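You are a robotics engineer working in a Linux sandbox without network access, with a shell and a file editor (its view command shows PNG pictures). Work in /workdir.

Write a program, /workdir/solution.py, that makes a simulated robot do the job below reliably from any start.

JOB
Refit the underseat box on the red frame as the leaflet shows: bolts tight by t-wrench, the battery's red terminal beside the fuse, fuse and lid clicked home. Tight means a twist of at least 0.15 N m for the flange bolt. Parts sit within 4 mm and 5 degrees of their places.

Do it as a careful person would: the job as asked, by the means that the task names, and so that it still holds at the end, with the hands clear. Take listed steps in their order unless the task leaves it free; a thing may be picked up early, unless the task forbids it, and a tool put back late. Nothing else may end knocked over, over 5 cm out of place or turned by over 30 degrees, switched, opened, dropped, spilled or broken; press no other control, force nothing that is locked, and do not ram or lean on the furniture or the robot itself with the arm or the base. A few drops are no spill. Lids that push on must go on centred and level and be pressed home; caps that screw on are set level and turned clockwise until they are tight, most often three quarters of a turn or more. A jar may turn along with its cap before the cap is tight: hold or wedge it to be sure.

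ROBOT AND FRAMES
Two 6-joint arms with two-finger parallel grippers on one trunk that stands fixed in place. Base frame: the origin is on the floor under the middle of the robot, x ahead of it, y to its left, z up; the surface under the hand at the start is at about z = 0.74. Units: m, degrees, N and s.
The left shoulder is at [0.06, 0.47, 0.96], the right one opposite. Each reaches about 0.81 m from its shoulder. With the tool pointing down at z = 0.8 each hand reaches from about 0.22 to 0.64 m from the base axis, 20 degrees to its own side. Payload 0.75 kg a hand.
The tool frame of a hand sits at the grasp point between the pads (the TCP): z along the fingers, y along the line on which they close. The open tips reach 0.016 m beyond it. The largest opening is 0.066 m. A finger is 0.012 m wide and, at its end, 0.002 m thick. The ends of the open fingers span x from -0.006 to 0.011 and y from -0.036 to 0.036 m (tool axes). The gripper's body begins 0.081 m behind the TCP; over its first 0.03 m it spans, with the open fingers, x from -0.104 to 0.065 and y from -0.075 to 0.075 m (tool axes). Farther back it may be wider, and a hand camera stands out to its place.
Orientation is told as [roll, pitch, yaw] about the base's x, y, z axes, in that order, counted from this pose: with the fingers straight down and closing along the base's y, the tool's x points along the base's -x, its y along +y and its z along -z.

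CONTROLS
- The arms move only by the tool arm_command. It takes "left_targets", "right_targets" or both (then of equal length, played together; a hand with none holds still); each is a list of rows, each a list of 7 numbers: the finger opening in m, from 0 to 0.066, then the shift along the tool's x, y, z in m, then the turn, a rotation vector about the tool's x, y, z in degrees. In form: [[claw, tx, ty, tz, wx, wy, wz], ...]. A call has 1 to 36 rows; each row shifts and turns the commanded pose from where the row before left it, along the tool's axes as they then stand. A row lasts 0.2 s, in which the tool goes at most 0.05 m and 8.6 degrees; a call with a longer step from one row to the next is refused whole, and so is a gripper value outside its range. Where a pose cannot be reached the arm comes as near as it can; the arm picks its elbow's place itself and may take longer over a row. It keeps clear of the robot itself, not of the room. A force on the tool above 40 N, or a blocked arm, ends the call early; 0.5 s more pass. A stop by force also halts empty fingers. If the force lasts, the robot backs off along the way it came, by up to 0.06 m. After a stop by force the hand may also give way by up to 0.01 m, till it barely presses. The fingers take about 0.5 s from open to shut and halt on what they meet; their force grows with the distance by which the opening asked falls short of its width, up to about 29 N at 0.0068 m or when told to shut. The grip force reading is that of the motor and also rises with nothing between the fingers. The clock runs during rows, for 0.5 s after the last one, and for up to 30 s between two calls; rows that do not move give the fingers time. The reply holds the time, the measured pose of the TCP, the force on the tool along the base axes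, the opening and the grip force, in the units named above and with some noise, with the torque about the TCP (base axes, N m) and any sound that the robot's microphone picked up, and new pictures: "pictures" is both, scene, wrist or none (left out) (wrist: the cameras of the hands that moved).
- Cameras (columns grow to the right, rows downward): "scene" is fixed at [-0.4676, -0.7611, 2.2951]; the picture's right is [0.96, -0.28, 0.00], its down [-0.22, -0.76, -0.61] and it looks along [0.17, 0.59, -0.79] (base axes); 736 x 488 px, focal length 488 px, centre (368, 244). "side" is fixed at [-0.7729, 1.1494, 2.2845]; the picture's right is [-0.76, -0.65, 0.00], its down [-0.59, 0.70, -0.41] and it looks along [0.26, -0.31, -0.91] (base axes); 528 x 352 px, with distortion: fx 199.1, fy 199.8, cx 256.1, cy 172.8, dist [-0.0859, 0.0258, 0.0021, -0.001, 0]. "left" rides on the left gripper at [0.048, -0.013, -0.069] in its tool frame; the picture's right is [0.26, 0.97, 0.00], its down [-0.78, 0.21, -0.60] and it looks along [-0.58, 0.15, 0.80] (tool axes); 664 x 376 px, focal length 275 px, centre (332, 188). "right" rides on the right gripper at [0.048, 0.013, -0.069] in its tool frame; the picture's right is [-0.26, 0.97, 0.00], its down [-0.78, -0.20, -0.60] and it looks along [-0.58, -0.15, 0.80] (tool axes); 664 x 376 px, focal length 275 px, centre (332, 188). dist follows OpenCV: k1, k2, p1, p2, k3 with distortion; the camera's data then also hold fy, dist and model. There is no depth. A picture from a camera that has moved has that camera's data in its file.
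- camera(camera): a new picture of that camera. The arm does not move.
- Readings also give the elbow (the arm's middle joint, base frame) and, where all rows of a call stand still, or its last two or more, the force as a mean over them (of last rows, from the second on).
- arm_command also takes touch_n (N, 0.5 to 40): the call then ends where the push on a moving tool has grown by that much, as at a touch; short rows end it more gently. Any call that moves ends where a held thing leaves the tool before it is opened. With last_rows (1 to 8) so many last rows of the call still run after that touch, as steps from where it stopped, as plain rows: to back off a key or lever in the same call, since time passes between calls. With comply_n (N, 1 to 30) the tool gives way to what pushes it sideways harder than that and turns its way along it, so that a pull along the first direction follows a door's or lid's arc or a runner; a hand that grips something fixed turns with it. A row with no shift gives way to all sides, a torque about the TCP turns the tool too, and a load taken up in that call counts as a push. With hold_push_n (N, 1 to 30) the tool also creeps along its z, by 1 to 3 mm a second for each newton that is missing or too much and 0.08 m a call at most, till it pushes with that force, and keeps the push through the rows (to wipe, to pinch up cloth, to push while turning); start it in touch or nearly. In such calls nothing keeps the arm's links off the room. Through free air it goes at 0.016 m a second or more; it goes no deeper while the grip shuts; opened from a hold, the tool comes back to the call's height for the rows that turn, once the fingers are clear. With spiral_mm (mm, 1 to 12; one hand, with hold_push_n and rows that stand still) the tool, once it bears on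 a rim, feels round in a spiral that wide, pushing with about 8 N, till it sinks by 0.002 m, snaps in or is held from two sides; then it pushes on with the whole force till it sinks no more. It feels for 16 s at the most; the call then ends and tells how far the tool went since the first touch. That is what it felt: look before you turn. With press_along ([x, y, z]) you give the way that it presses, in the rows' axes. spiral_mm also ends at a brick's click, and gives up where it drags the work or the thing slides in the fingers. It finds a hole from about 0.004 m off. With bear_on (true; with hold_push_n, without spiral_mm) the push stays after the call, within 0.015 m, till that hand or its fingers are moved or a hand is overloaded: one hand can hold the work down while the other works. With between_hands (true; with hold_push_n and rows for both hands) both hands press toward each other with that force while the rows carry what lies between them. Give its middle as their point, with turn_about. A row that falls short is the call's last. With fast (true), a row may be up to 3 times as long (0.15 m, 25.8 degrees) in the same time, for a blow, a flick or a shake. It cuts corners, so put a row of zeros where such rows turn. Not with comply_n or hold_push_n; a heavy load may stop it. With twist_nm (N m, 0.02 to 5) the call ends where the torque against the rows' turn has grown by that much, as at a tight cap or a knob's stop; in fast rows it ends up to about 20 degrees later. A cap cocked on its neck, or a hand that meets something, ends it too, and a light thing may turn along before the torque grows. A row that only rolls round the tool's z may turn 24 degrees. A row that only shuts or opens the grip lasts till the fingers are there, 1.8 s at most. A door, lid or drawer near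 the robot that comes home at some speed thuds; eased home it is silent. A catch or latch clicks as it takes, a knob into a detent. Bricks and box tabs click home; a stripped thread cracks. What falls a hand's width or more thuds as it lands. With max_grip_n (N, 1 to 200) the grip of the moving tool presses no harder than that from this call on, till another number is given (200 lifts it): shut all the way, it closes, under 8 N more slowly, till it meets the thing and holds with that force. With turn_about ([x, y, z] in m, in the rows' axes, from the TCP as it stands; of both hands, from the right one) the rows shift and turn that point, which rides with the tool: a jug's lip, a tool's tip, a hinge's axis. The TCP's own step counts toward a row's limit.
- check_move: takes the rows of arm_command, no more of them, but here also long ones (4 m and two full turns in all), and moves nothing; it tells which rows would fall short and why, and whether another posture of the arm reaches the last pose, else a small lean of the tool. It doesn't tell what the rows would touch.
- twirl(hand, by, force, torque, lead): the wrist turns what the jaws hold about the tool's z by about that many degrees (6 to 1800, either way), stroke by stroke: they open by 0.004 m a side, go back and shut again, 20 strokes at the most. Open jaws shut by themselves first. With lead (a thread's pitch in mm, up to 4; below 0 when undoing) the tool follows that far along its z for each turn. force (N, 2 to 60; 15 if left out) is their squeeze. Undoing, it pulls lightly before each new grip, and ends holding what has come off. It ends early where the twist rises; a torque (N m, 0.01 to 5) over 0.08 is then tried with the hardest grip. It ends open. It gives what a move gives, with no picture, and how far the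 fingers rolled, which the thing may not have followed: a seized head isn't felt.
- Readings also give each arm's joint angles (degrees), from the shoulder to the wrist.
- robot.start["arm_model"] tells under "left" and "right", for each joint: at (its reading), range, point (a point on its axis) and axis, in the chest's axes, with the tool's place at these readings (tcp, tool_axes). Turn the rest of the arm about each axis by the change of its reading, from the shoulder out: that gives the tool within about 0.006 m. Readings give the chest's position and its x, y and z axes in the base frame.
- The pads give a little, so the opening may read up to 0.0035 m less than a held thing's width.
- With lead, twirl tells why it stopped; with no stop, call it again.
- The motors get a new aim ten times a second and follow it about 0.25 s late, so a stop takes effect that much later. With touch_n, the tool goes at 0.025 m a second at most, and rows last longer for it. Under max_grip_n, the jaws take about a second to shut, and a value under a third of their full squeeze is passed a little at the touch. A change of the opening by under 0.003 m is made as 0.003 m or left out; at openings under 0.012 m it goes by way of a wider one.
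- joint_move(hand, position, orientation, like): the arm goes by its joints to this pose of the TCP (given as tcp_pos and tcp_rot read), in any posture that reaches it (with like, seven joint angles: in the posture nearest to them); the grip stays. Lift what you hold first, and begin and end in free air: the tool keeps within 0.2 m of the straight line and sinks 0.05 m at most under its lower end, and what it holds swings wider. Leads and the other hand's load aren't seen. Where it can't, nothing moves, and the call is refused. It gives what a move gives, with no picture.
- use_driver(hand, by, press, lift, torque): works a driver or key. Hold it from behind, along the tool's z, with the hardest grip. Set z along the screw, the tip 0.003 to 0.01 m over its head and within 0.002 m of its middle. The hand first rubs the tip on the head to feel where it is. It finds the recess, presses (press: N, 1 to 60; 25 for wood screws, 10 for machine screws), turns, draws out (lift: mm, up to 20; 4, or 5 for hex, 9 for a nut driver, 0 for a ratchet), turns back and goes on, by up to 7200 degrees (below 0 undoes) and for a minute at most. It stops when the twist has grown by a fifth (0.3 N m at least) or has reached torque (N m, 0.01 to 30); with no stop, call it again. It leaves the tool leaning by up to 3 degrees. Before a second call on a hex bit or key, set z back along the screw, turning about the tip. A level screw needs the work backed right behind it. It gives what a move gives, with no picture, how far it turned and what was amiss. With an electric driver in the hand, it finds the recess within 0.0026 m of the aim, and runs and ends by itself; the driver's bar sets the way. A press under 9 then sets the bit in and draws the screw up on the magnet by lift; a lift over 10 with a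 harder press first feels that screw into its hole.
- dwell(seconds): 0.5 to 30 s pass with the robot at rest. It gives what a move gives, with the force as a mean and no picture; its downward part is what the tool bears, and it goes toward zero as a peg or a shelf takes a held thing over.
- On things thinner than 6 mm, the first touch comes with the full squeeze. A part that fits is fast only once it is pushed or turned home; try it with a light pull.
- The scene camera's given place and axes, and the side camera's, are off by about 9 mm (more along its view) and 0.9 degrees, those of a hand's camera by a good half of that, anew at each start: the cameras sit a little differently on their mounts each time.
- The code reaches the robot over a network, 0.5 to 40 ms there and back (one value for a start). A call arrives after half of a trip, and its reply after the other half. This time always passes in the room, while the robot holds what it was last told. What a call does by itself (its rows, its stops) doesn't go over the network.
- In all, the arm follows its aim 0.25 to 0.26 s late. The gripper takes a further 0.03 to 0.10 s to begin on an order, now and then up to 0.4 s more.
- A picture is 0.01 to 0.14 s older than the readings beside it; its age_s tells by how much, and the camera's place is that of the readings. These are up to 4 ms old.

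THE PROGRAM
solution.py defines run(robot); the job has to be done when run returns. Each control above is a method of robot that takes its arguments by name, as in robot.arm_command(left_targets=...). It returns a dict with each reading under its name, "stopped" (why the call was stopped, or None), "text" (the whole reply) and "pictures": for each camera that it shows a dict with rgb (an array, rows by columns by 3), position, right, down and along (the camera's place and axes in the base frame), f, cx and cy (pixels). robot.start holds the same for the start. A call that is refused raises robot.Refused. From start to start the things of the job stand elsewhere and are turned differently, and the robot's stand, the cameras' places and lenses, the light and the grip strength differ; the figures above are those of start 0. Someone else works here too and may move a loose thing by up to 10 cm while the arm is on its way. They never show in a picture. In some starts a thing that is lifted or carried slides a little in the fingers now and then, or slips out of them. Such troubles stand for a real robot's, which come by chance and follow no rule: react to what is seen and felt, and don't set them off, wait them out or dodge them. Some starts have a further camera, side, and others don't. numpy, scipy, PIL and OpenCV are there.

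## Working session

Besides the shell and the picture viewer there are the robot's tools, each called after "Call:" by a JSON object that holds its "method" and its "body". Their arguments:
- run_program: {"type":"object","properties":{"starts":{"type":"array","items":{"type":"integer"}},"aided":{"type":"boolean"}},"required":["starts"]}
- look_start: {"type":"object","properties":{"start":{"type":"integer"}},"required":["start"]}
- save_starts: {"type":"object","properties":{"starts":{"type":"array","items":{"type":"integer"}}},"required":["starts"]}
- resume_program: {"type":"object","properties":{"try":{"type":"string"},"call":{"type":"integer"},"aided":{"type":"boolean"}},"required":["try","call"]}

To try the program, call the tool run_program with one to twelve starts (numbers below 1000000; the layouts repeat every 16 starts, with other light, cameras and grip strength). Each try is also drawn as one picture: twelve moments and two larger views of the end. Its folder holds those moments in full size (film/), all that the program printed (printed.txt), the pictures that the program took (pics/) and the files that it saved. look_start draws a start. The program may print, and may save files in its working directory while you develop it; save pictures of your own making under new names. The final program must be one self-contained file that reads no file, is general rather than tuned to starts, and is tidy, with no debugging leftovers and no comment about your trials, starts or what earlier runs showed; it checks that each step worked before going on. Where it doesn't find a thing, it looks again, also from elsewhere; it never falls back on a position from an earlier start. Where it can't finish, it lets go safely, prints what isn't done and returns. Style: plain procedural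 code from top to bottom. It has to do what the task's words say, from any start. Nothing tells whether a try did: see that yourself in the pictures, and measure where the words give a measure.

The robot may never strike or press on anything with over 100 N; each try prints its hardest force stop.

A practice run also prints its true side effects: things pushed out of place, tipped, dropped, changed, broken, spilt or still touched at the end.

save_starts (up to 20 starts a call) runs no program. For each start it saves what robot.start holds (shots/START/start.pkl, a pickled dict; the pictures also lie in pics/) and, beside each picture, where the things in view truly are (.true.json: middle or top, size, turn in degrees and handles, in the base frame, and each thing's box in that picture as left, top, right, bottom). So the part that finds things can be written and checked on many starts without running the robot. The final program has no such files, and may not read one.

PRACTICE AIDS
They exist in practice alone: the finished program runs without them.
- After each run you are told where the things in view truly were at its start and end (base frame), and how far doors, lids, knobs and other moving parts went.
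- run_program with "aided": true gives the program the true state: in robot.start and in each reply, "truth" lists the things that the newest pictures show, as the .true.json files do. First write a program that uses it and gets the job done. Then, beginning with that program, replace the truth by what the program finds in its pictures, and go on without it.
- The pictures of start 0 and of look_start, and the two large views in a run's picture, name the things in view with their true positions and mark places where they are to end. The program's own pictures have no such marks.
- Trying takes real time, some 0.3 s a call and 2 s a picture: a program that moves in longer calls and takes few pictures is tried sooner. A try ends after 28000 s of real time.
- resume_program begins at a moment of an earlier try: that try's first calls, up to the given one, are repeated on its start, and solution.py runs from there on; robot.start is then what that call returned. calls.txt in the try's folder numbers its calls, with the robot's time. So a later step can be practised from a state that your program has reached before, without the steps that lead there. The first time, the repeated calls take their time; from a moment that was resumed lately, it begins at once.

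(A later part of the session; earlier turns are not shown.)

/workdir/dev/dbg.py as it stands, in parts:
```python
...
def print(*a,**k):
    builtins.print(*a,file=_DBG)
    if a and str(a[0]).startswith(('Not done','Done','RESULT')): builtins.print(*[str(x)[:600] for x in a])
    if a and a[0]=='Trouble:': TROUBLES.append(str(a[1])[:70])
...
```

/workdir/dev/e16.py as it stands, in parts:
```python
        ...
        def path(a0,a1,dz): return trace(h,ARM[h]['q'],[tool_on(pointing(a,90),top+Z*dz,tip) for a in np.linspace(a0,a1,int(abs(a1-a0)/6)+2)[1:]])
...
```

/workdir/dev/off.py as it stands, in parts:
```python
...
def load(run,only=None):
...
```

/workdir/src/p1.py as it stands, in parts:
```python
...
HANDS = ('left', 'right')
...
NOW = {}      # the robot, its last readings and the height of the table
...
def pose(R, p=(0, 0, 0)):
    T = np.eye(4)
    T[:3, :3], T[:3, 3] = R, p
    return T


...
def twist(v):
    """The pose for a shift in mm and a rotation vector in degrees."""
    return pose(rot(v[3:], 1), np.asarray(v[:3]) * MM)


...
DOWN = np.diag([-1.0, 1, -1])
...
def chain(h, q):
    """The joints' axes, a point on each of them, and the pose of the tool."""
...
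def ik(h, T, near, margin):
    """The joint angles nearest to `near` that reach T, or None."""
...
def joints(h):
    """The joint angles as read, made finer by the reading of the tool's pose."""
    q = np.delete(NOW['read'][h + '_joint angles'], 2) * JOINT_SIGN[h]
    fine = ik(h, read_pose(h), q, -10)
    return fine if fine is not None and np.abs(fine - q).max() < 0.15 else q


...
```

```bash
cd /workdir; cat runs/053*/debug.txt | cut -c1-220
```

```text
resumed /workdir/runs/052_start7/ck_01.pkl
== step 1 ex call 144 t 345.0 cpu 0 pics 0 07:55:39
   see box [ 606.1 -416.6  738.8] tilt 0.2 az -15.1 yaw -7.1 0.53 | none
   pre box right [ 610.7 -518.2  836.2] tilt 175.5 az 79.3 yaw 167.3 [0.1 0.9 0. ] 0.56 | none
   settle True 0 [ 0.  -0.2  0.8] [ 0.1 -0.  -0. ]
   settle True 0 [ 0.3 -0.1 -1. ] [ 0.   0.1 -0. ]
   hold box [ -1.  -10.5 -13. ] tilt 7.6 az 84.2 yaw -0.7 0.61 0.0038 tilt 8 | none
taken t 367.8 q [-7.2 46.9 52.4] q-aim [0.1  2.17 0.9 ] ext [-0.4  2.3 -1.7] F [14.9, -1.9, -6.2] None
up 0.5 t 368.6 q [-7.13 46.86 52.39] q-aim [0.17 2.63 1.04] ext [-0.5  2.6 -2.1] F [17.5, -2.4, -7.2] None
up 1.0 t 369.4 q [-7.26 46.84 52.37] q-aim [0.04 3.11 1.17] ext [-0.1  4.2 -1.1] F [16.5, -1.6, -9.9] None
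up 1.5 t 370.1 q [-7.32 46.65 51.96] q-aim [-0.02  3.42  0.91] ext [-0.6  4.7 -0.3] F [14.1, -2.3, -10.4] None
up 2.0 t 370.8 q [-7.31 46.36 51.53] q-aim [-0.01  3.62  0.63] ext [-0.1  6.1  1.8] F [6.5, -0.7, -12.5] None
up 2.5 t 371.6 q [-7.3 46.  51.1] q-aim [-0.    3.77  0.35] ext [-0.3  5.7  0.6] F [12.3, -1.6, -11.9] None
up 3.0 t 372.3 q [-7.33 45.31 51.13] q-aim [-0.04  3.58  0.53] ext [-0.4  5.2  0.2] F [13.2, -1.9, -10.5] None
up 3.5 t 373.0 q [-7.33 45.07 50.71] q-aim [-0.03  3.83  0.26] ext [0.  5.7 0.5] F [12.8, -1.1, -11.9] None
up 4.0 t 373.7 q [-7.33 44.35 50.84] q-aim [-0.03  3.62  0.54] ext [-0.5  5.5  1.1] F [9.4, -1.7, -11.1] None
up 4.5 t 374.5 q [-7.3 44.  50.6] q-aim [-0.    3.77  0.45] ext [-0.3  5.3  0.3] F [13.5, -1.6, -10.6] None
up 5.0 t 375.2 q [-7.34 43.06 50.5 ] q-aim [-0.04  3.33  0.5 ] ext [-0.7  1.8 -4. ] F [25.6, -3.4, -4.5] None
up 5.5 t 375.9 q [-7.3  42.76 50.63] q-aim [-0.    3.53  0.78] ext [-0.8  4.7 -0.3] F [14.9, -2.7, -9.3] None
up 6.0 t 376.6 q [-7.35 42.41 50.11] q-aim [-0.05  3.68  0.41] ext [-0.6  3.6 -1.9] F [20.6, -2.8, -7.3] None
up 6.5 t 377.4 q [-7.35 41.6  50.23] q-aim [-0.06  3.36  0.68] ext [-0.3  3.4 -1.9] F [19.9, -2.3, -6.6] None
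up 7.0 t 378.1 q [-7.36 40.98 50.22] q-aim [-0.06  3.24  0.82] ext [-0.4  3.6 -2. ] F [21.3, -2.7, -6.7] None
up 7.5 t 378.8 q [-7.3  40.45 50.25] q-aim [-0.01  3.22  1.  ] ext [-0.4  4.5 -0.9] F [17.6, -2.3, -8.4] None
up 8.0 t 379.6 q [-7.34 40.16 49.94] q-aim [-0.04  3.43  0.84] ext [-0.6  5.   0.7] F [10.9, -2.0, -9.0] None
up 8.5 t 380.3 q [-7.32 39.78 49.71] q-aim [-0.02  3.55  0.76] ext [0.2 6.1 1.8] F [8.6, -0.4, -11.1] None
up 9.0 t 381.0 q [-7.33 38.85 49.75] q-aim [-0.03  3.12  0.95] ext [-0.2  3.  -2.3] F [21.8, -2.2, -4.6] None
up 9.5 t 381.8 q [-7.3 38.5 49.7] q-aim [-0.    3.27  1.05] ext [-0.3  4.4 -0.3] F [15.4, -1.8, -7.4] None
up 10.0 t 382.5 q [-7.32 38.35 49.26] q-aim [-0.02  3.62  0.76] ext [0.2 6.2 2.1] F [7.2, -0.2, -11.3] None
up 10.5 t 383.2 q [-7.34 37.42 49.35] q-aim [-0.05  3.19  1.  ] ext [-0.4  3.2 -2.2] F [21.6, -2.5, -4.2] None
up 11.0 t 383.9 q [-7.34 37.02 49.53] q-aim [-0.05  3.29  1.33] ext [-0.4  5.9  1.3] F [11.4, -1.6, -9.9] None
up 11.5 t 384.7 q [-7.35 36.9  48.74] q-aim [-0.05  3.66  0.69] ext [0.3 6.4 1.7] F [10.6, -0.2, -11.1] None
up 12.0 t 385.4 q [-7.4 35.8 48.9] q-aim [-0.1   3.07  1.  ] ext [-0.9  1.9 -3.7] F [25.6, -3.7, -1.0] None
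dwell t 388.9 q [-7.36 35.7  48.88] q-aim [-0.06  2.97  0.98] ext [-0.8  3.4 -1.9] F [20.4, -3.2, -4.0] None
dwell t 392.4 q [-7.35 35.58 48.94] q-aim [-0.05  2.85  1.04] ext [-1.   3.3 -1.3] F [17.4, -3.5, -4.1] None
dwell t 396.0 q [-7.37 35.43 49.01] q-aim [-0.07  2.7   1.11] ext [ 0.3  3.4 -0.9] F [15.7, -0.9, -4.5] None
down 1.0 t 396.7 q [-7.37 35.4  49.04] q-aim [-0.07  1.67  0.84] ext [ 0.3  1.9 -0.2] F [7.1, 0.0, -2.6] None
down 2.0 t 397.4 q [-7.34 35.43 49.71] q-aim [-0.04  0.7   1.2 ] ext [0.1 1.2 0.8] F [0.3, 0.0, -1.5] None
down 3.0 t 398.1 q [-7.35 36.61 49.82] q-aim [-0.05  0.88  1.02] ext [0.2 2.1 2.4] F [-6.1, 0.8, -4.4] None
down 4.0 t 398.9 q [-7.34 38.   49.68] q-aim [-0.05  1.27  0.58] ext [0.1 3.6 4.3] F [-11.3, 1.1, -7.0] None
down 5.0 t 399.6 q [-7.35 38.56 50.26] q-aim [-0.05  0.83  0.86] ext [-0.2  1.2  0.6] F [0.9, -0.6, -1.6] None
down 6.0 t 400.3 q [-7.32 39.84 50.34] q-aim [-0.02  1.11  0.64] ext [0.3 2.8 2.9] F [-7.1, 1.1, -5.4] None
down 7.0 t 401.1 q [-7.31 40.75 50.49] q-aim [-0.01  1.02  0.49] ext [-0.   1.   0.6] F [-0.6, 0.0, -2.0] None
down 8.0 t 401.8 q [-7.3 41.8 50.5] q-aim [-0.    1.07  0.2 ] ext [0.1 1.2 0.8] F [-0.6, 0.2, -2.2] None
down 9.0 t 402.5 q [-7.3  42.43 51.64] q-aim [-0.    0.7   1.03] ext [0.4 1.3 0.8] F [0.0, 0.7, -1.8] None
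down 10.0 t 403.2 q [-7.31 43.84 51.57] q-aim [-0.01  1.1   0.67] ext [0.4 2.2 2.6] F [-7.5, 1.4, -3.6] None
up 0.5 t 404.0 q [-7.33 43.85 51.61] q-aim [-0.03  1.62  0.71] ext [-0.3  1.8 -0.3] F [6.9, -1.2, -3.5] None
up 1.0 t 404.7 q [-7.33 43.84 51.64] q-aim [-0.03  2.11  0.74] ext [0.2 3.3 1.4] F [1.8, 0.2, -6.7] None
up 1.5 t 405.4 q [-7.33 43.84 51.64] q-aim [-0.04  2.61  0.73] ext [-0.2  3.9  1.2] F [4.4, -0.8, -7.6] None
up 2.0 t 406.2 q [-7.34 43.83 51.61] q-aim [-0.04  3.1   0.71] ext [-0.3  5.2  1.6] F [5.5, -0.9, -10.5] None
up 2.5 t 406.9 q [-7.33 43.67 51.71] q-aim [-0.03  3.44  0.81] ext [-0.6  4.1 -1.6] F [19.1, -2.7, -9.3] None
up 3.0 t 407.7 q [-7.34 43.21 51.79] q-aim [-0.05  3.48  0.89] ext [-0.3  5.3  0.1] F [13.7, -1.6, -10.9] None
up 3.5 t 408.4 q [-7.34 42.6  51.68] q-aim [-0.05  3.37  0.78] ext [-0.5  3.1 -1.8] F [18.3, -2.6, -6.4] None
up 4.0 t 409.2 q [-7.32 42.52 51.54] q-aim [-0.02  3.79  0.64] ext [-0.3  6.2  2. ] F [6.6, -1.0, -12.3] None
up 4.5 t 409.9 q [-7.34 41.67 51.64] q-aim [-0.04  3.44  0.74] ext [-0.5  4.3 -0.4] F [14.0, -2.2, -8.4] None
up 5.0 t 410.6 q [-7.3 41.3 51.6] q-aim [-0.    3.57  0.7 ] ext [-0.1  4.7 -0.2] F [14.8, -1.5, -9.1] None
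up 5.5 t 411.4 q [-7.33 40.68 51.54] q-aim [-0.04  3.45  0.64] ext [ 0.2  3.6 -1.5] F [18.2, -1.2, -6.8] None
up 6.0 t 412.1 q [-7.33 40.08 51.67] q-aim [-0.04  3.35  0.77] ext [-0.3  3.9 -1.4] F [18.6, -2.1, -7.1] None
up 6.5 t 412.8 q [-7.3 39.7 51.5] q-aim [-0.    3.47  0.6 ] ext [-0.4  3.  -1.9] F [18.5, -2.3, -5.5] None
up 7.0 t 413.6 q [-7.33 39.17 51.38] q-aim [-0.03  3.44  0.48] ext [-0.2  2.2 -3.7] F [25.9, -2.6, -3.8] None
up 7.5 t 414.3 q [-7.36 38.84 51.54] q-aim [-0.07  3.6   0.64] ext [-0.5  4.3 -0.9] F [17.5, -2.5, -7.4] None
up 8.0 t 415.0 q [-7.34 38.13 51.58] q-aim [-0.05  3.4   0.68] ext [-0.1  3.7 -1.6] F [19.1, -1.8, -6.1] None
up 8.5 t 415.7 q [-7.38 37.42 51.69] q-aim [-0.08  3.19  0.79] ext [-0.5  2.5 -3.3] F [24.1, -2.9, -3.6] None
up 9.0 t 416.5 q [-7.36 37.18 51.74] q-aim [-0.06  3.44  0.84] ext [-0.9  4.5 -0.3] F [14.4, -2.8, -8.1] None
up 9.5 t 417.2 q [-7.37 36.63 51.58] q-aim [-0.07  3.4   0.68] ext [-0.8  4.1 -1.2] F [18.4, -3.0, -6.4] None
up 10.0 t 417.9 q [-7.37 35.81 51.73] q-aim [-0.07  3.08  0.83] ext [-0.7  2.3 -3.5] F [25.1, -3.3, -2.5] None
up 10.5 t 418.8 q [-7.41 35.87 51.46] q-aim [-0.11  3.63  0.56] ext [0.2 6.2 2.8] F [3.9, 0.1, -11.6] None
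up 11.0 t 419.5 q [-7.38 35.5  51.29] q-aim [-0.08  3.76  0.39] ext [-0.2  4.9  0.4] F [12.5, -1.3, -8.7] None
up 11.5 t 420.2 q [-7.37 34.63 51.65] q-aim [-0.07  3.4   0.75] ext [-0.2  4.7  0.1] F [13.0, -1.5, -8.1] None
up 12.0 t 420.9 q [-7.39 34.02 51.64] q-aim [-0.09  3.29  0.74] ext [ 0.1  3.2 -2.4] F [22.6, -1.7, -3.4] None
dwell t 424.5 q [-7.41 33.9  51.61] q-aim [-0.11  3.17  0.71] ext [-0.2  3.6 -1.7] F [20.1, -2.1, -4.4] None
dwell t 428.0 q [-7.42 33.74 51.75] q-aim [-0.12  3.01  0.85] ext [-0.8  3.6 -1.2] F [17.4, -3.0, -4.7] None
dwell t 431.5 q [-7.39 33.64 51.77] q-aim [-0.09  2.91  0.87] ext [-0.1  3.6 -0.8] F [15.1, -1.5, -4.8] None
down 1.0 t 432.2 q [-7.4  33.74 51.47] q-aim [-0.1   2.01  0.57] ext [0.5 5.6 5.4] F [-10.5, 1.9, -11.4] None
down 2.0 t 433.0 q [-7.41 33.97 51.62] q-aim [-0.12  1.23  0.72] ext [0.3 2.9 3.3] F [-7.8, 1.1, -5.9] None
down 3.0 t 433.7 q [-7.43 35.15 51.56] q-aim [-0.14  1.41  0.66] ext [0.8 4.6 5.9] F [-16.1, 2.9, -9.8] None
down 4.0 t 434.4 q [-7.43 35.66 51.83] q-aim [-0.13  0.92  0.93] ext [-0.1  1.   0.7] F [0.0, -0.2, -1.2] None
down 5.0 t 435.2 q [-7.41 36.74 51.78] q-aim [-0.11  1.    0.88] ext [-0.   3.   3.5] F [-9.3, 0.8, -6.0] None
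down 6.0 t 436.0 q [-7.38 37.85 51.8 ] q-aim [-0.09  1.12  0.9 ] ext [0.4 3.6 4.4] F [-11.8, 1.8, -6.9] None
down 7.0 t 436.7 q [-7.43 38.62 51.97] q-aim [-0.13  0.88  1.07] ext [-0.1  1.6  1.5] F [-2.8, 0.1, -2.8] None
down 8.0 t 437.4 q [-7.39 39.97 51.85] q-aim [-0.09  1.23  0.95] ext [0.2 4.6 5.8] F [-16.8, 1.7, -8.3] None
down 9.0 t 438.3 q [-7.37 40.6  52.16] q-aim [-0.08  0.87  1.26] ext [-0.2  2.2  2.2] F [-5.0, 0.0, -3.8] None
down 10.0 t 439.0 q [-7.37 41.77 52.15] q-aim [-0.07  1.04  1.25] ext [0.8 4.6 5.8] F [-16.5, 2.7, -7.9] None
== step -1 end call 229 t 439.0 cpu 6 pics 4 07:56:26
   put down box [ 559.3 -373.1  740. ] tilt 0.0 az 0.0 yaw 0.0
   [231 arm_command] stopped in row 5 (right hand): the force on the tool passed its limit at 40 N (the readings are from after the stop); the commanded pose is now the measured one
 ['traced', 'recover', 'put_down', 'go_above', 'travel', 'follow', 'send']
Trouble: the right arm was stopped in row 5 (right hand): the force on the tool passed its limit at 40 N (the readings are from after the stop); the commanded pose is now the measured one
   put down box [ 559.3 -388.1  740. ] tilt 0.0 az 0.0 yaw 0.0
Not done: ex
RESULT t 459.1 cpu 8 calls 98 pics 4 troubles ['the right arm was stopped in row 5 (right hand): the force on the tool']
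```

```bash
cd /workdir; cat > tmp/a.py <<'EOF'
import sys;sys.path.insert(0,'/workdir/dev')
from off import *
np.set_printoptions(precision=2)
def own_(h,q):
    axes, points, T = chain(h, q)
    shoulder, elbow, wrist = points[1:4]
    links = ((0.8, 0.3 * shoulder + 0.7 * elbow, 2), (0.35, 0.65 * elbow + 0.35 * wrist, 3),
             (0.45, 0.15 * elbow + 0.85 * wrist, 4), (0.85, wrist + 0.07 * T[:3, 2], 6))
    own = np.zeros(6)
    for mass, centre, n in links:
        own[:n] -= 9.81 * mass * np.cross(axes[:n], centre - points[:n])[:, 2]
    return own
for s in range(1,9):
  V,L=load('052_start%d'%s,lambda v:False)
  for h in HANDS:
    C=None;R=[]
    for i,(n,kw,r) in enumerate(L[:400]):
        if 'left_tcp_pos' not in r: continue
        NOW['read']=r
        if n=='joint_move' and kw['hand']==h: C=pose(Rotation.from_euler('xyz',kw['orientation'],degrees=True).as_matrix()@DOWN,kw['position'])
        Cs=[]
        for row in kw.get(h+'_targets',[]): C=C@twist(np.r_[np.array(row[1:4])*1000,row[4:]]);Cs.append(C)
        if 5<len(Cs)<36 and not r['stopped'] and r[h+'_finger_gap']>0.015:
            q=joints(h);c=[ik(h,x,q,-30) for x in(Cs[-5],Cs[-2])]
            if any(x is None for x in c): continue
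            R.append((own_(h,q),np.sign(c[1]-c[0])*(np.abs(c[1]-c[0])>0.8),q-c[1]))
    R=np.array(R);out=[]
    for j in(1,2):
        k=R[:,1,j]!=0;o,sg,e=R[k,:,j].T
        A=np.c_[np.ones(k.sum()),o,-sg,-sg*np.abs(o)] if j==1 else np.c_[np.ones(k.sum()),-sg]
        x=np.linalg.lstsq(A,e,rcond=None)[0];out.append('J%d n %d %s rms %.2f'%(j+1,k.sum(),x,np.std(A@x-e)))
        if j==1: out.append('at10: sag %.2f fr %.2f'%(x[0]+10*x[1],x[2]+10*x[3]))
    print(s,h,*out)
EOF
OMP_NUM_THREADS=1 python tmp/a.py; sed -n '/step 12/,$p' runs/052_start1/debug.txt | head -12 | cut -c1-200
```

```text
1 left J2 n 66 [0.13 0.13 0.16 0.08] rms 0.16 at10: sag 1.46 fr 0.97 J3 n 59 [0.5  0.46] rms 0.25
1 right J2 n 34 [0.22 0.11 0.06 0.09] rms 0.13 at10: sag 1.29 fr 1.00 J3 n 34 [0.46 0.36] rms 0.22
2 left J2 n 79 [0.19 0.14 0.04 0.1 ] rms 0.24 at10: sag 1.59 fr 1.07 J3 n 74 [0.42 0.33] rms 0.34
2 right J2 n 39 [0.08 0.13 0.49 0.03] rms 0.23 at10: sag 1.41 fr 0.80 J3 n 43 [0.26 0.38] rms 0.47
3 left J2 n 71 [0.24 0.12 0.06 0.1 ] rms 0.28 at10: sag 1.42 fr 1.03 J3 n 59 [0.43 0.44] rms 0.37
3 right J2 n 43 [0.03 0.14 0.14 0.08] rms 0.29 at10: sag 1.45 fr 0.96 J3 n 40 [0.19 0.32] rms 0.47
4 left J2 n 26 [-0.1   0.16  0.41  0.05] rms 0.14 at10: sag 1.45 fr 0.86 J3 n 31 [0.51 0.34] rms 0.20
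4 right J2 n 27 [0.19 0.12 0.06 0.1 ] rms 0.18 at10: sag 1.43 fr 1.07 J3 n 26 [0.39 0.31] rms 0.27
5 left J2 n 26 [-0.07  0.17  0.51  0.04] rms 0.19 at10: sag 1.59 fr 0.95 J3 n 29 [0.45 0.39] rms 0.30
5 right J2 n 22 [0.29 0.11 0.03 0.1 ] rms 0.26 at10: sag 1.35 fr 1.07 J3 n 20 [0.48 0.44] rms 0.38
6 left J2 n 61 [0.25 0.12 0.09 0.1 ] rms 0.21 at10: sag 1.41 fr 1.06 J3 n 56 [0.54 0.47] rms 0.39
6 right J2 n 43 [0.14 0.14 0.27 0.07] rms 0.24 at10: sag 1.51 fr 1.02 J3 n 42 [0.27 0.28] rms 0.37
7 left J2 n 34 [ 0.27  0.11 -0.18  0.13] rms 0.16 at10: sag 1.39 fr 1.14 J3 n 36 [0.57 0.5 ] rms 0.24
7 right J2 n 45 [ 0.19  0.12 -0.05  0.11] rms 0.14 at10: sag 1.34 fr 1.05 J3 n 48 [0.44 0.4 ] rms 0.28
8 left J2 n 29 [0.03 0.14 0.41 0.05] rms 0.22 at10: sag 1.41 fr 0.92 J3 n 30 [0.53 0.4 ] rms 0.36
8 right J2 n 26 [0.19 0.13 0.37 0.06] rms 0.18 at10: sag 1.47 fr 0.97 J3 n 25 [0.33 0.48] rms 0.40
== step 12 the battery call 1371 t 2534.4 cpu 186 pics 361 07:47:59
   box [ 546.2 -100.2  751.8] tilt 0.2 az -22.6 yaw -90.1 0.5 | none
   see battery [626.3 153.7 739.6] tilt 0.3 az 63.0 yaw 73.2 0.54 | TRUE off [ 1.4 -0.1 -4. ] yaw 74 tilt 0
   see lid [590.8 306.2 739.8] tilt 0.2 az 87.7 yaw -93.8 0.46 | TRUE off [ 1.8 -0.6 -0.2] yaw -94 tilt 0
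   pre battery left [624.  154.9 821.6] tilt 155.1 az -17.5 yaw 163.4 [-0.5 -0.5  0. ] 0.46 | TRUE off [ 0.9 -0.5 -4. ] yaw 74 tilt 0
   settle True 1 [-0.1  0.5 -0.2] [ 0.1 -0.  -0.2]
   settle True 1 [-0.4 -0.  -0.8] [-0.  -0.1 -0.1]
   hold battery [-0.3  0.2  0.4] tilt 0.1 az -105.9 yaw -0.4 0.44 0.0388 tilt 3 | TRUE off [ 1.4  0.1 -3.6] yaw 74 tilt 3
   put down battery [328.4  -4.2 740. ] tilt 0.0 az 0.0 yaw -60.0
   [1394 arm_command] stopped in row 2 (left hand): the force on the tool passed its limit at 40 N (the readings are from after the stop); the commanded pose is now the measured one
 ['traced', 'fit_battery', 'fetch', 'put_down', 'go_above', 'travel', 'follow', 'send']
Trouble: the left arm was stopped in row 2 (left hand): the force on the tool passed its limit at 40 N (the readings are from after the stop); the commanded pose is now the measured one
```

```bash
cd /workdir; ls; wc -l src/p*.py; cat dev/mk.sh; cat dev/stop.py
```

```text
dev
pics
runs
shots
solution.py
src
start0
tmp
  235 src/p1.py
  135 src/p2.py
  161 src/p3.py
  251 src/p4.py
  105 src/p5.py
  158 src/p6.py
   29 src/p7.py
   91 src/p7a.py
   69 src/p7b.py
  209 src/p7c.py
  154 src/p8.py
  171 src/p9.py
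  267 src/p9a.py
   50 src/p9b.py
 2085 total
#!/bin/bash
# usage: mk.sh [dev modules...]  -> solution.py = src/p*.py + dev modules
cd /workdir; f=""; for a in "$@"; do f="$f dev/$a.py"; done; cat src/p*.py $f > solution.py; python -c "import ast;ast.parse(open('solution.py').read())"
STOP[0]=99;TRIES[0]=3
```

```bash
cd /workdir; cat src/p1*.py
```

```text
"""Refit the underseat box on the red frame: box, four bolts, battery, fuse, lid."""
from itertools import combinations, product

import cv2
import numpy as np
import scipy.sparse as sparse
from scipy.sparse.csgraph import connected_components, dijkstra
from scipy.spatial import ConvexHull
from scipy.spatial.distance import cdist
from scipy.spatial.transform import Rotation

MM = 0.001
X, Y, Z = np.eye(3)
HANDS = ('left', 'right')
OTHER = {'left': 'right', 'right': 'left'}
SIDE = {'left': 1, 'right': -1}
RANDOM = np.random.default_rng(0)

NOW = {}      # the robot, its last readings and the height of the table
ARM = {}      # for each hand: its calibration, its last order and what it holds
PLACE = {}    # for each thing: its pose
WORLD = {}    # for each thing: the blocks that the arms have to keep clear of
THREADS = {}  # for two of the frame's holes: their place, and the views that showed them
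FITTED = set()    # the things that are in their places


class Failed(Exception):
    """A step could not be done."""


# ---------------------------------------------------------------- geometry

def unit(v):
    return np.asarray(v, float) / np.linalg.norm(v, axis=-1, keepdims=True)


def rot(axis, degrees):
    return Rotation.from_rotvec(np.asarray(axis, float) * np.radians(degrees)).as_matrix()


def rz(degrees):
    c, s = np.cos(np.radians(degrees)), np.sin(np.radians(degrees))
    return np.array([[c, -s, 0], [s, c, 0], [0, 0, 1]])


def ry(degrees):
    c, s = np.cos(np.radians(degrees)), np.sin(np.radians(degrees))
    return np.array([[c, 0, s], [0, 1, 0], [-s, 0, c]])


def rvec(R):
    return np.degrees(Rotation.from_matrix(R).as_rotvec())


def pose(R, p=(0, 0, 0)):
    T = np.eye(4)
    T[:3, :3], T[:3, 3] = R, p
    return T


def shift(p):
    return pose(np.eye(3), p)


def up(height):
    return shift(Z * height)


def about(point, R):
    return shift(point) @ pose(R) @ shift(-np.asarray(point))


def inv(T):
    return pose(T[:3, :3].T, -T[:3, :3].T @ T[:3, 3])


def at(T, points):
    return np.asarray(points, float) @ T[:3, :3].T + T[:3, 3]


def twist(v):
    """The pose for a shift in mm and a rotation vector in degrees."""
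    return pose(rot(v[3:], 1), np.asarray(v[:3]) * MM)


def apart(A, B):
    return np.linalg.norm(A[:3, 3] - B[:3, 3])


def angle(A, B):
    cosine = (np.sum(A[:3, :3] * B[:3, :3]) - 1) / 2
    return np.degrees(np.arccos(np.clip(cosine, -1, 1)))


def between(A, B, t):
    R = rot(rvec(B[:3, :3] @ A[:3, :3].T), t) @ A[:3, :3]
    return pose(R, A[:3, 3] + t * (B - A)[:3, 3])


def bearing(v):
    return np.degrees(np.arctan2(v[1], v[0]))


def slant(v):
    """The angle between a direction and the vertical."""
    return np.degrees(np.arctan2(np.hypot(v[0], v[1]), v[2]))


def wrap(degrees, period=360):
    return (np.asarray(degrees) + period / 2) % period - period / 2


def level(T):
    return pose(rz(bearing(T[:3, 0])), T[:3, 3])


# -------------------------------------------------------------- kinematics

DOWN = np.diag([-1.0, 1, -1])
SHOULDER = {h: np.array([0.06, 0.47 * SIDE[h], 0.96]) for h in HANDS}
JOINT_SIGN = {'left': np.array([-1.0, 1, 1, -1, 1, -1]), 'right': np.ones(6)}
UPPER_ARM, FOREARM, HAND = np.array([0.0595, 0, 0.3]), 0.3, 0.1998
LOWEST = np.array([-175, -104, 2, -175, -105, -175])
HIGHEST = np.array([175, 70, 178, 175, 126, 175])
AHEAD = np.array([0, 9, 130, 0, 41, 0])    # in this posture the fingertips are about where they are read
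STIFFNESS = np.array([300, 250, 250, 65, 110, 10])
PAD = np.array([2.7, 0, 12]) * MM    # middle of the fingertips' pads in the tool frame
MOUNT = {h: pose(Rotation.from_matrix([[0.2565 * s, -0.7752, -0.5772], [0.9666, 0.2057 * s, 0.1532 * s],
                                       [0, -0.5972, 0.8021]]).as_matrix(), [0.0477, -0.0127 * s, -0.0697])
         for h, s in SIDE.items()}    # each hand's camera in its tool frame, by design


def pointing(azimuth, tilt, roll=0):
    """The tool leaning from straight down toward an azimuth; with no roll its camera is low."""
    return rz(azimuth) @ ry(-tilt) @ DOWN @ rz(roll)


def chain(h, q):
    """The joints' axes, a point on each of them, and the pose of the tool."""
    R1 = rz(q[0])
    R2 = R1 @ ry(q[1])
    R3 = R2 @ ry(q[2])
    R4 = R3 @ rz(q[3])
    R5 = R4 @ ry(q[4])
    elbow = SHOULDER[h] + R2 @ UPPER_ARM
    wrist = elbow + R3[:, 2] * FOREARM
    axes = np.array([Z, R1[:, 1], R2[:, 1], R3[:, 2], R4[:, 1], R5[:, 2]])
    points = np.array([SHOULDER[h], SHOULDER[h], elbow, wrist, wrist, wrist])
    return axes, points, pose(R5 @ rz(q[5]), wrist + R5[:, 2] * HAND)


def fk(h, q):
    return chain(h, q)[2]


def ik(h, T, near, margin):
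    """The joint angles nearest to `near` that reach T, or None."""
    w = T[:3, 3] - T[:3, 2] * HAND - SHOULDER[h]
    upper, crank = np.linalg.norm(UPPER_ARM), slant(UPPER_ARM)
    cosine = (w @ w - upper ** 2 - FOREARM ** 2) / (2 * upper * FOREARM)
    if abs(cosine) > 1 - margin * 0.006:
        return None
    bend = np.arccos(min(cosine, 1))
    lead = np.degrees(np.arctan2(FOREARM * np.sin(bend), upper + FOREARM * cosine))
    arm = [bearing(w), slant(w) - lead - crank, np.degrees(bend) + crank]
    M = (rz(arm[0]) @ ry(arm[1] + arm[2])).T @ T[:3, :3]
    a, b, c = bearing(M[:, 2]), slant(M[:, 2]), bearing([-M[2, 0], M[2, 1]])
    both = [np.array(arm + [a, b, c]), np.array(arm + [wrap(a + 180), -b, wrap(c + 180)])]
    fit = [q for q in both if np.all(q > LOWEST + margin) and np.all(q < HIGHEST - margin)]
    return min(fit, key=lambda q: np.abs(q - near).sum(), default=None)


def read_pose(h):
    R = Rotation.from_euler('xyz', NOW['read'][h + '_tcp_rot'], degrees=True).as_matrix()
    return pose(R @ DOWN, NOW['read'][h + '_tcp_pos'])


def joints(h):
    """The joint angles as read, made finer by the reading of the tool's pose."""
    q = np.delete(NOW['read'][h + '_joint angles'], 2) * JOINT_SIGN[h]
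    fine = ik(h, read_pose(h), q, -10)
    return fine if fine is not None and np.abs(fine - q).max() < 0.15 else q


def opening(h):
    return NOW['read'][h + '_finger_gap']


def actual(h, q):
    """The true joint angles at these readings: the pose that is read is shifted, and the joints' zeros are off."""
    return ik(h, shift(ARM[h]['bias']) @ fk(h, q), q, -90) + ARM[h]['offsets']


def tool_at(h, q):
    """Where the tool truly is at these joint readings."""
    return ARM[h]['base'] @ fk(h, actual(h, q))


def here(h):
    return tool_at(h, joints(h))


def goal(h):
    return tool_at(h, ARM[h]['q'])


def solve(h, T, near=None, margin=3):
    """The joint readings at which the tool truly is at T, or None."""
    arm = ARM[h]
    q = ik(h, inv(arm['base']) @ T, arm['q'] if near is None else near, margin)
    return None if q is None else ik(h, shift(-arm['bias']) @ fk(h, q - arm['offsets']), q, 0.5)


def arc(h, q0, q1, step=0.035, turn=7):
    """Even steps of the joints from q0 to q1."""
    Ts = [fk(h, q) for q in np.linspace(q0, q1, 7)]
    longest = max(max(apart(A, B) / step, angle(A, B) / turn) for A, B in zip(Ts, Ts[1:]))
    return list(np.linspace(q0, q1, int(6 * longest) + 2)[1:])


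def trace(h, q0, poses):
    """The joint angles along some poses of the tool, or None if one can't be reached."""
    qs = [q0]
    for T in poses:
        q = solve(h, T, qs[-1], 1.5)
        if q is None or np.abs(q - qs[-1]).max() > 35:
            return None
        qs.append(q)
    return qs[1:]


def straight(h, q0, B, step=0.02, turn=6):
    A = tool_at(h, q0)
    n = int(max(apart(A, B) / step, angle(A, B) / turn)) + 1
    return trace(h, q0, [between(A, B, (i + 1) / n) for i in range(n)])
```

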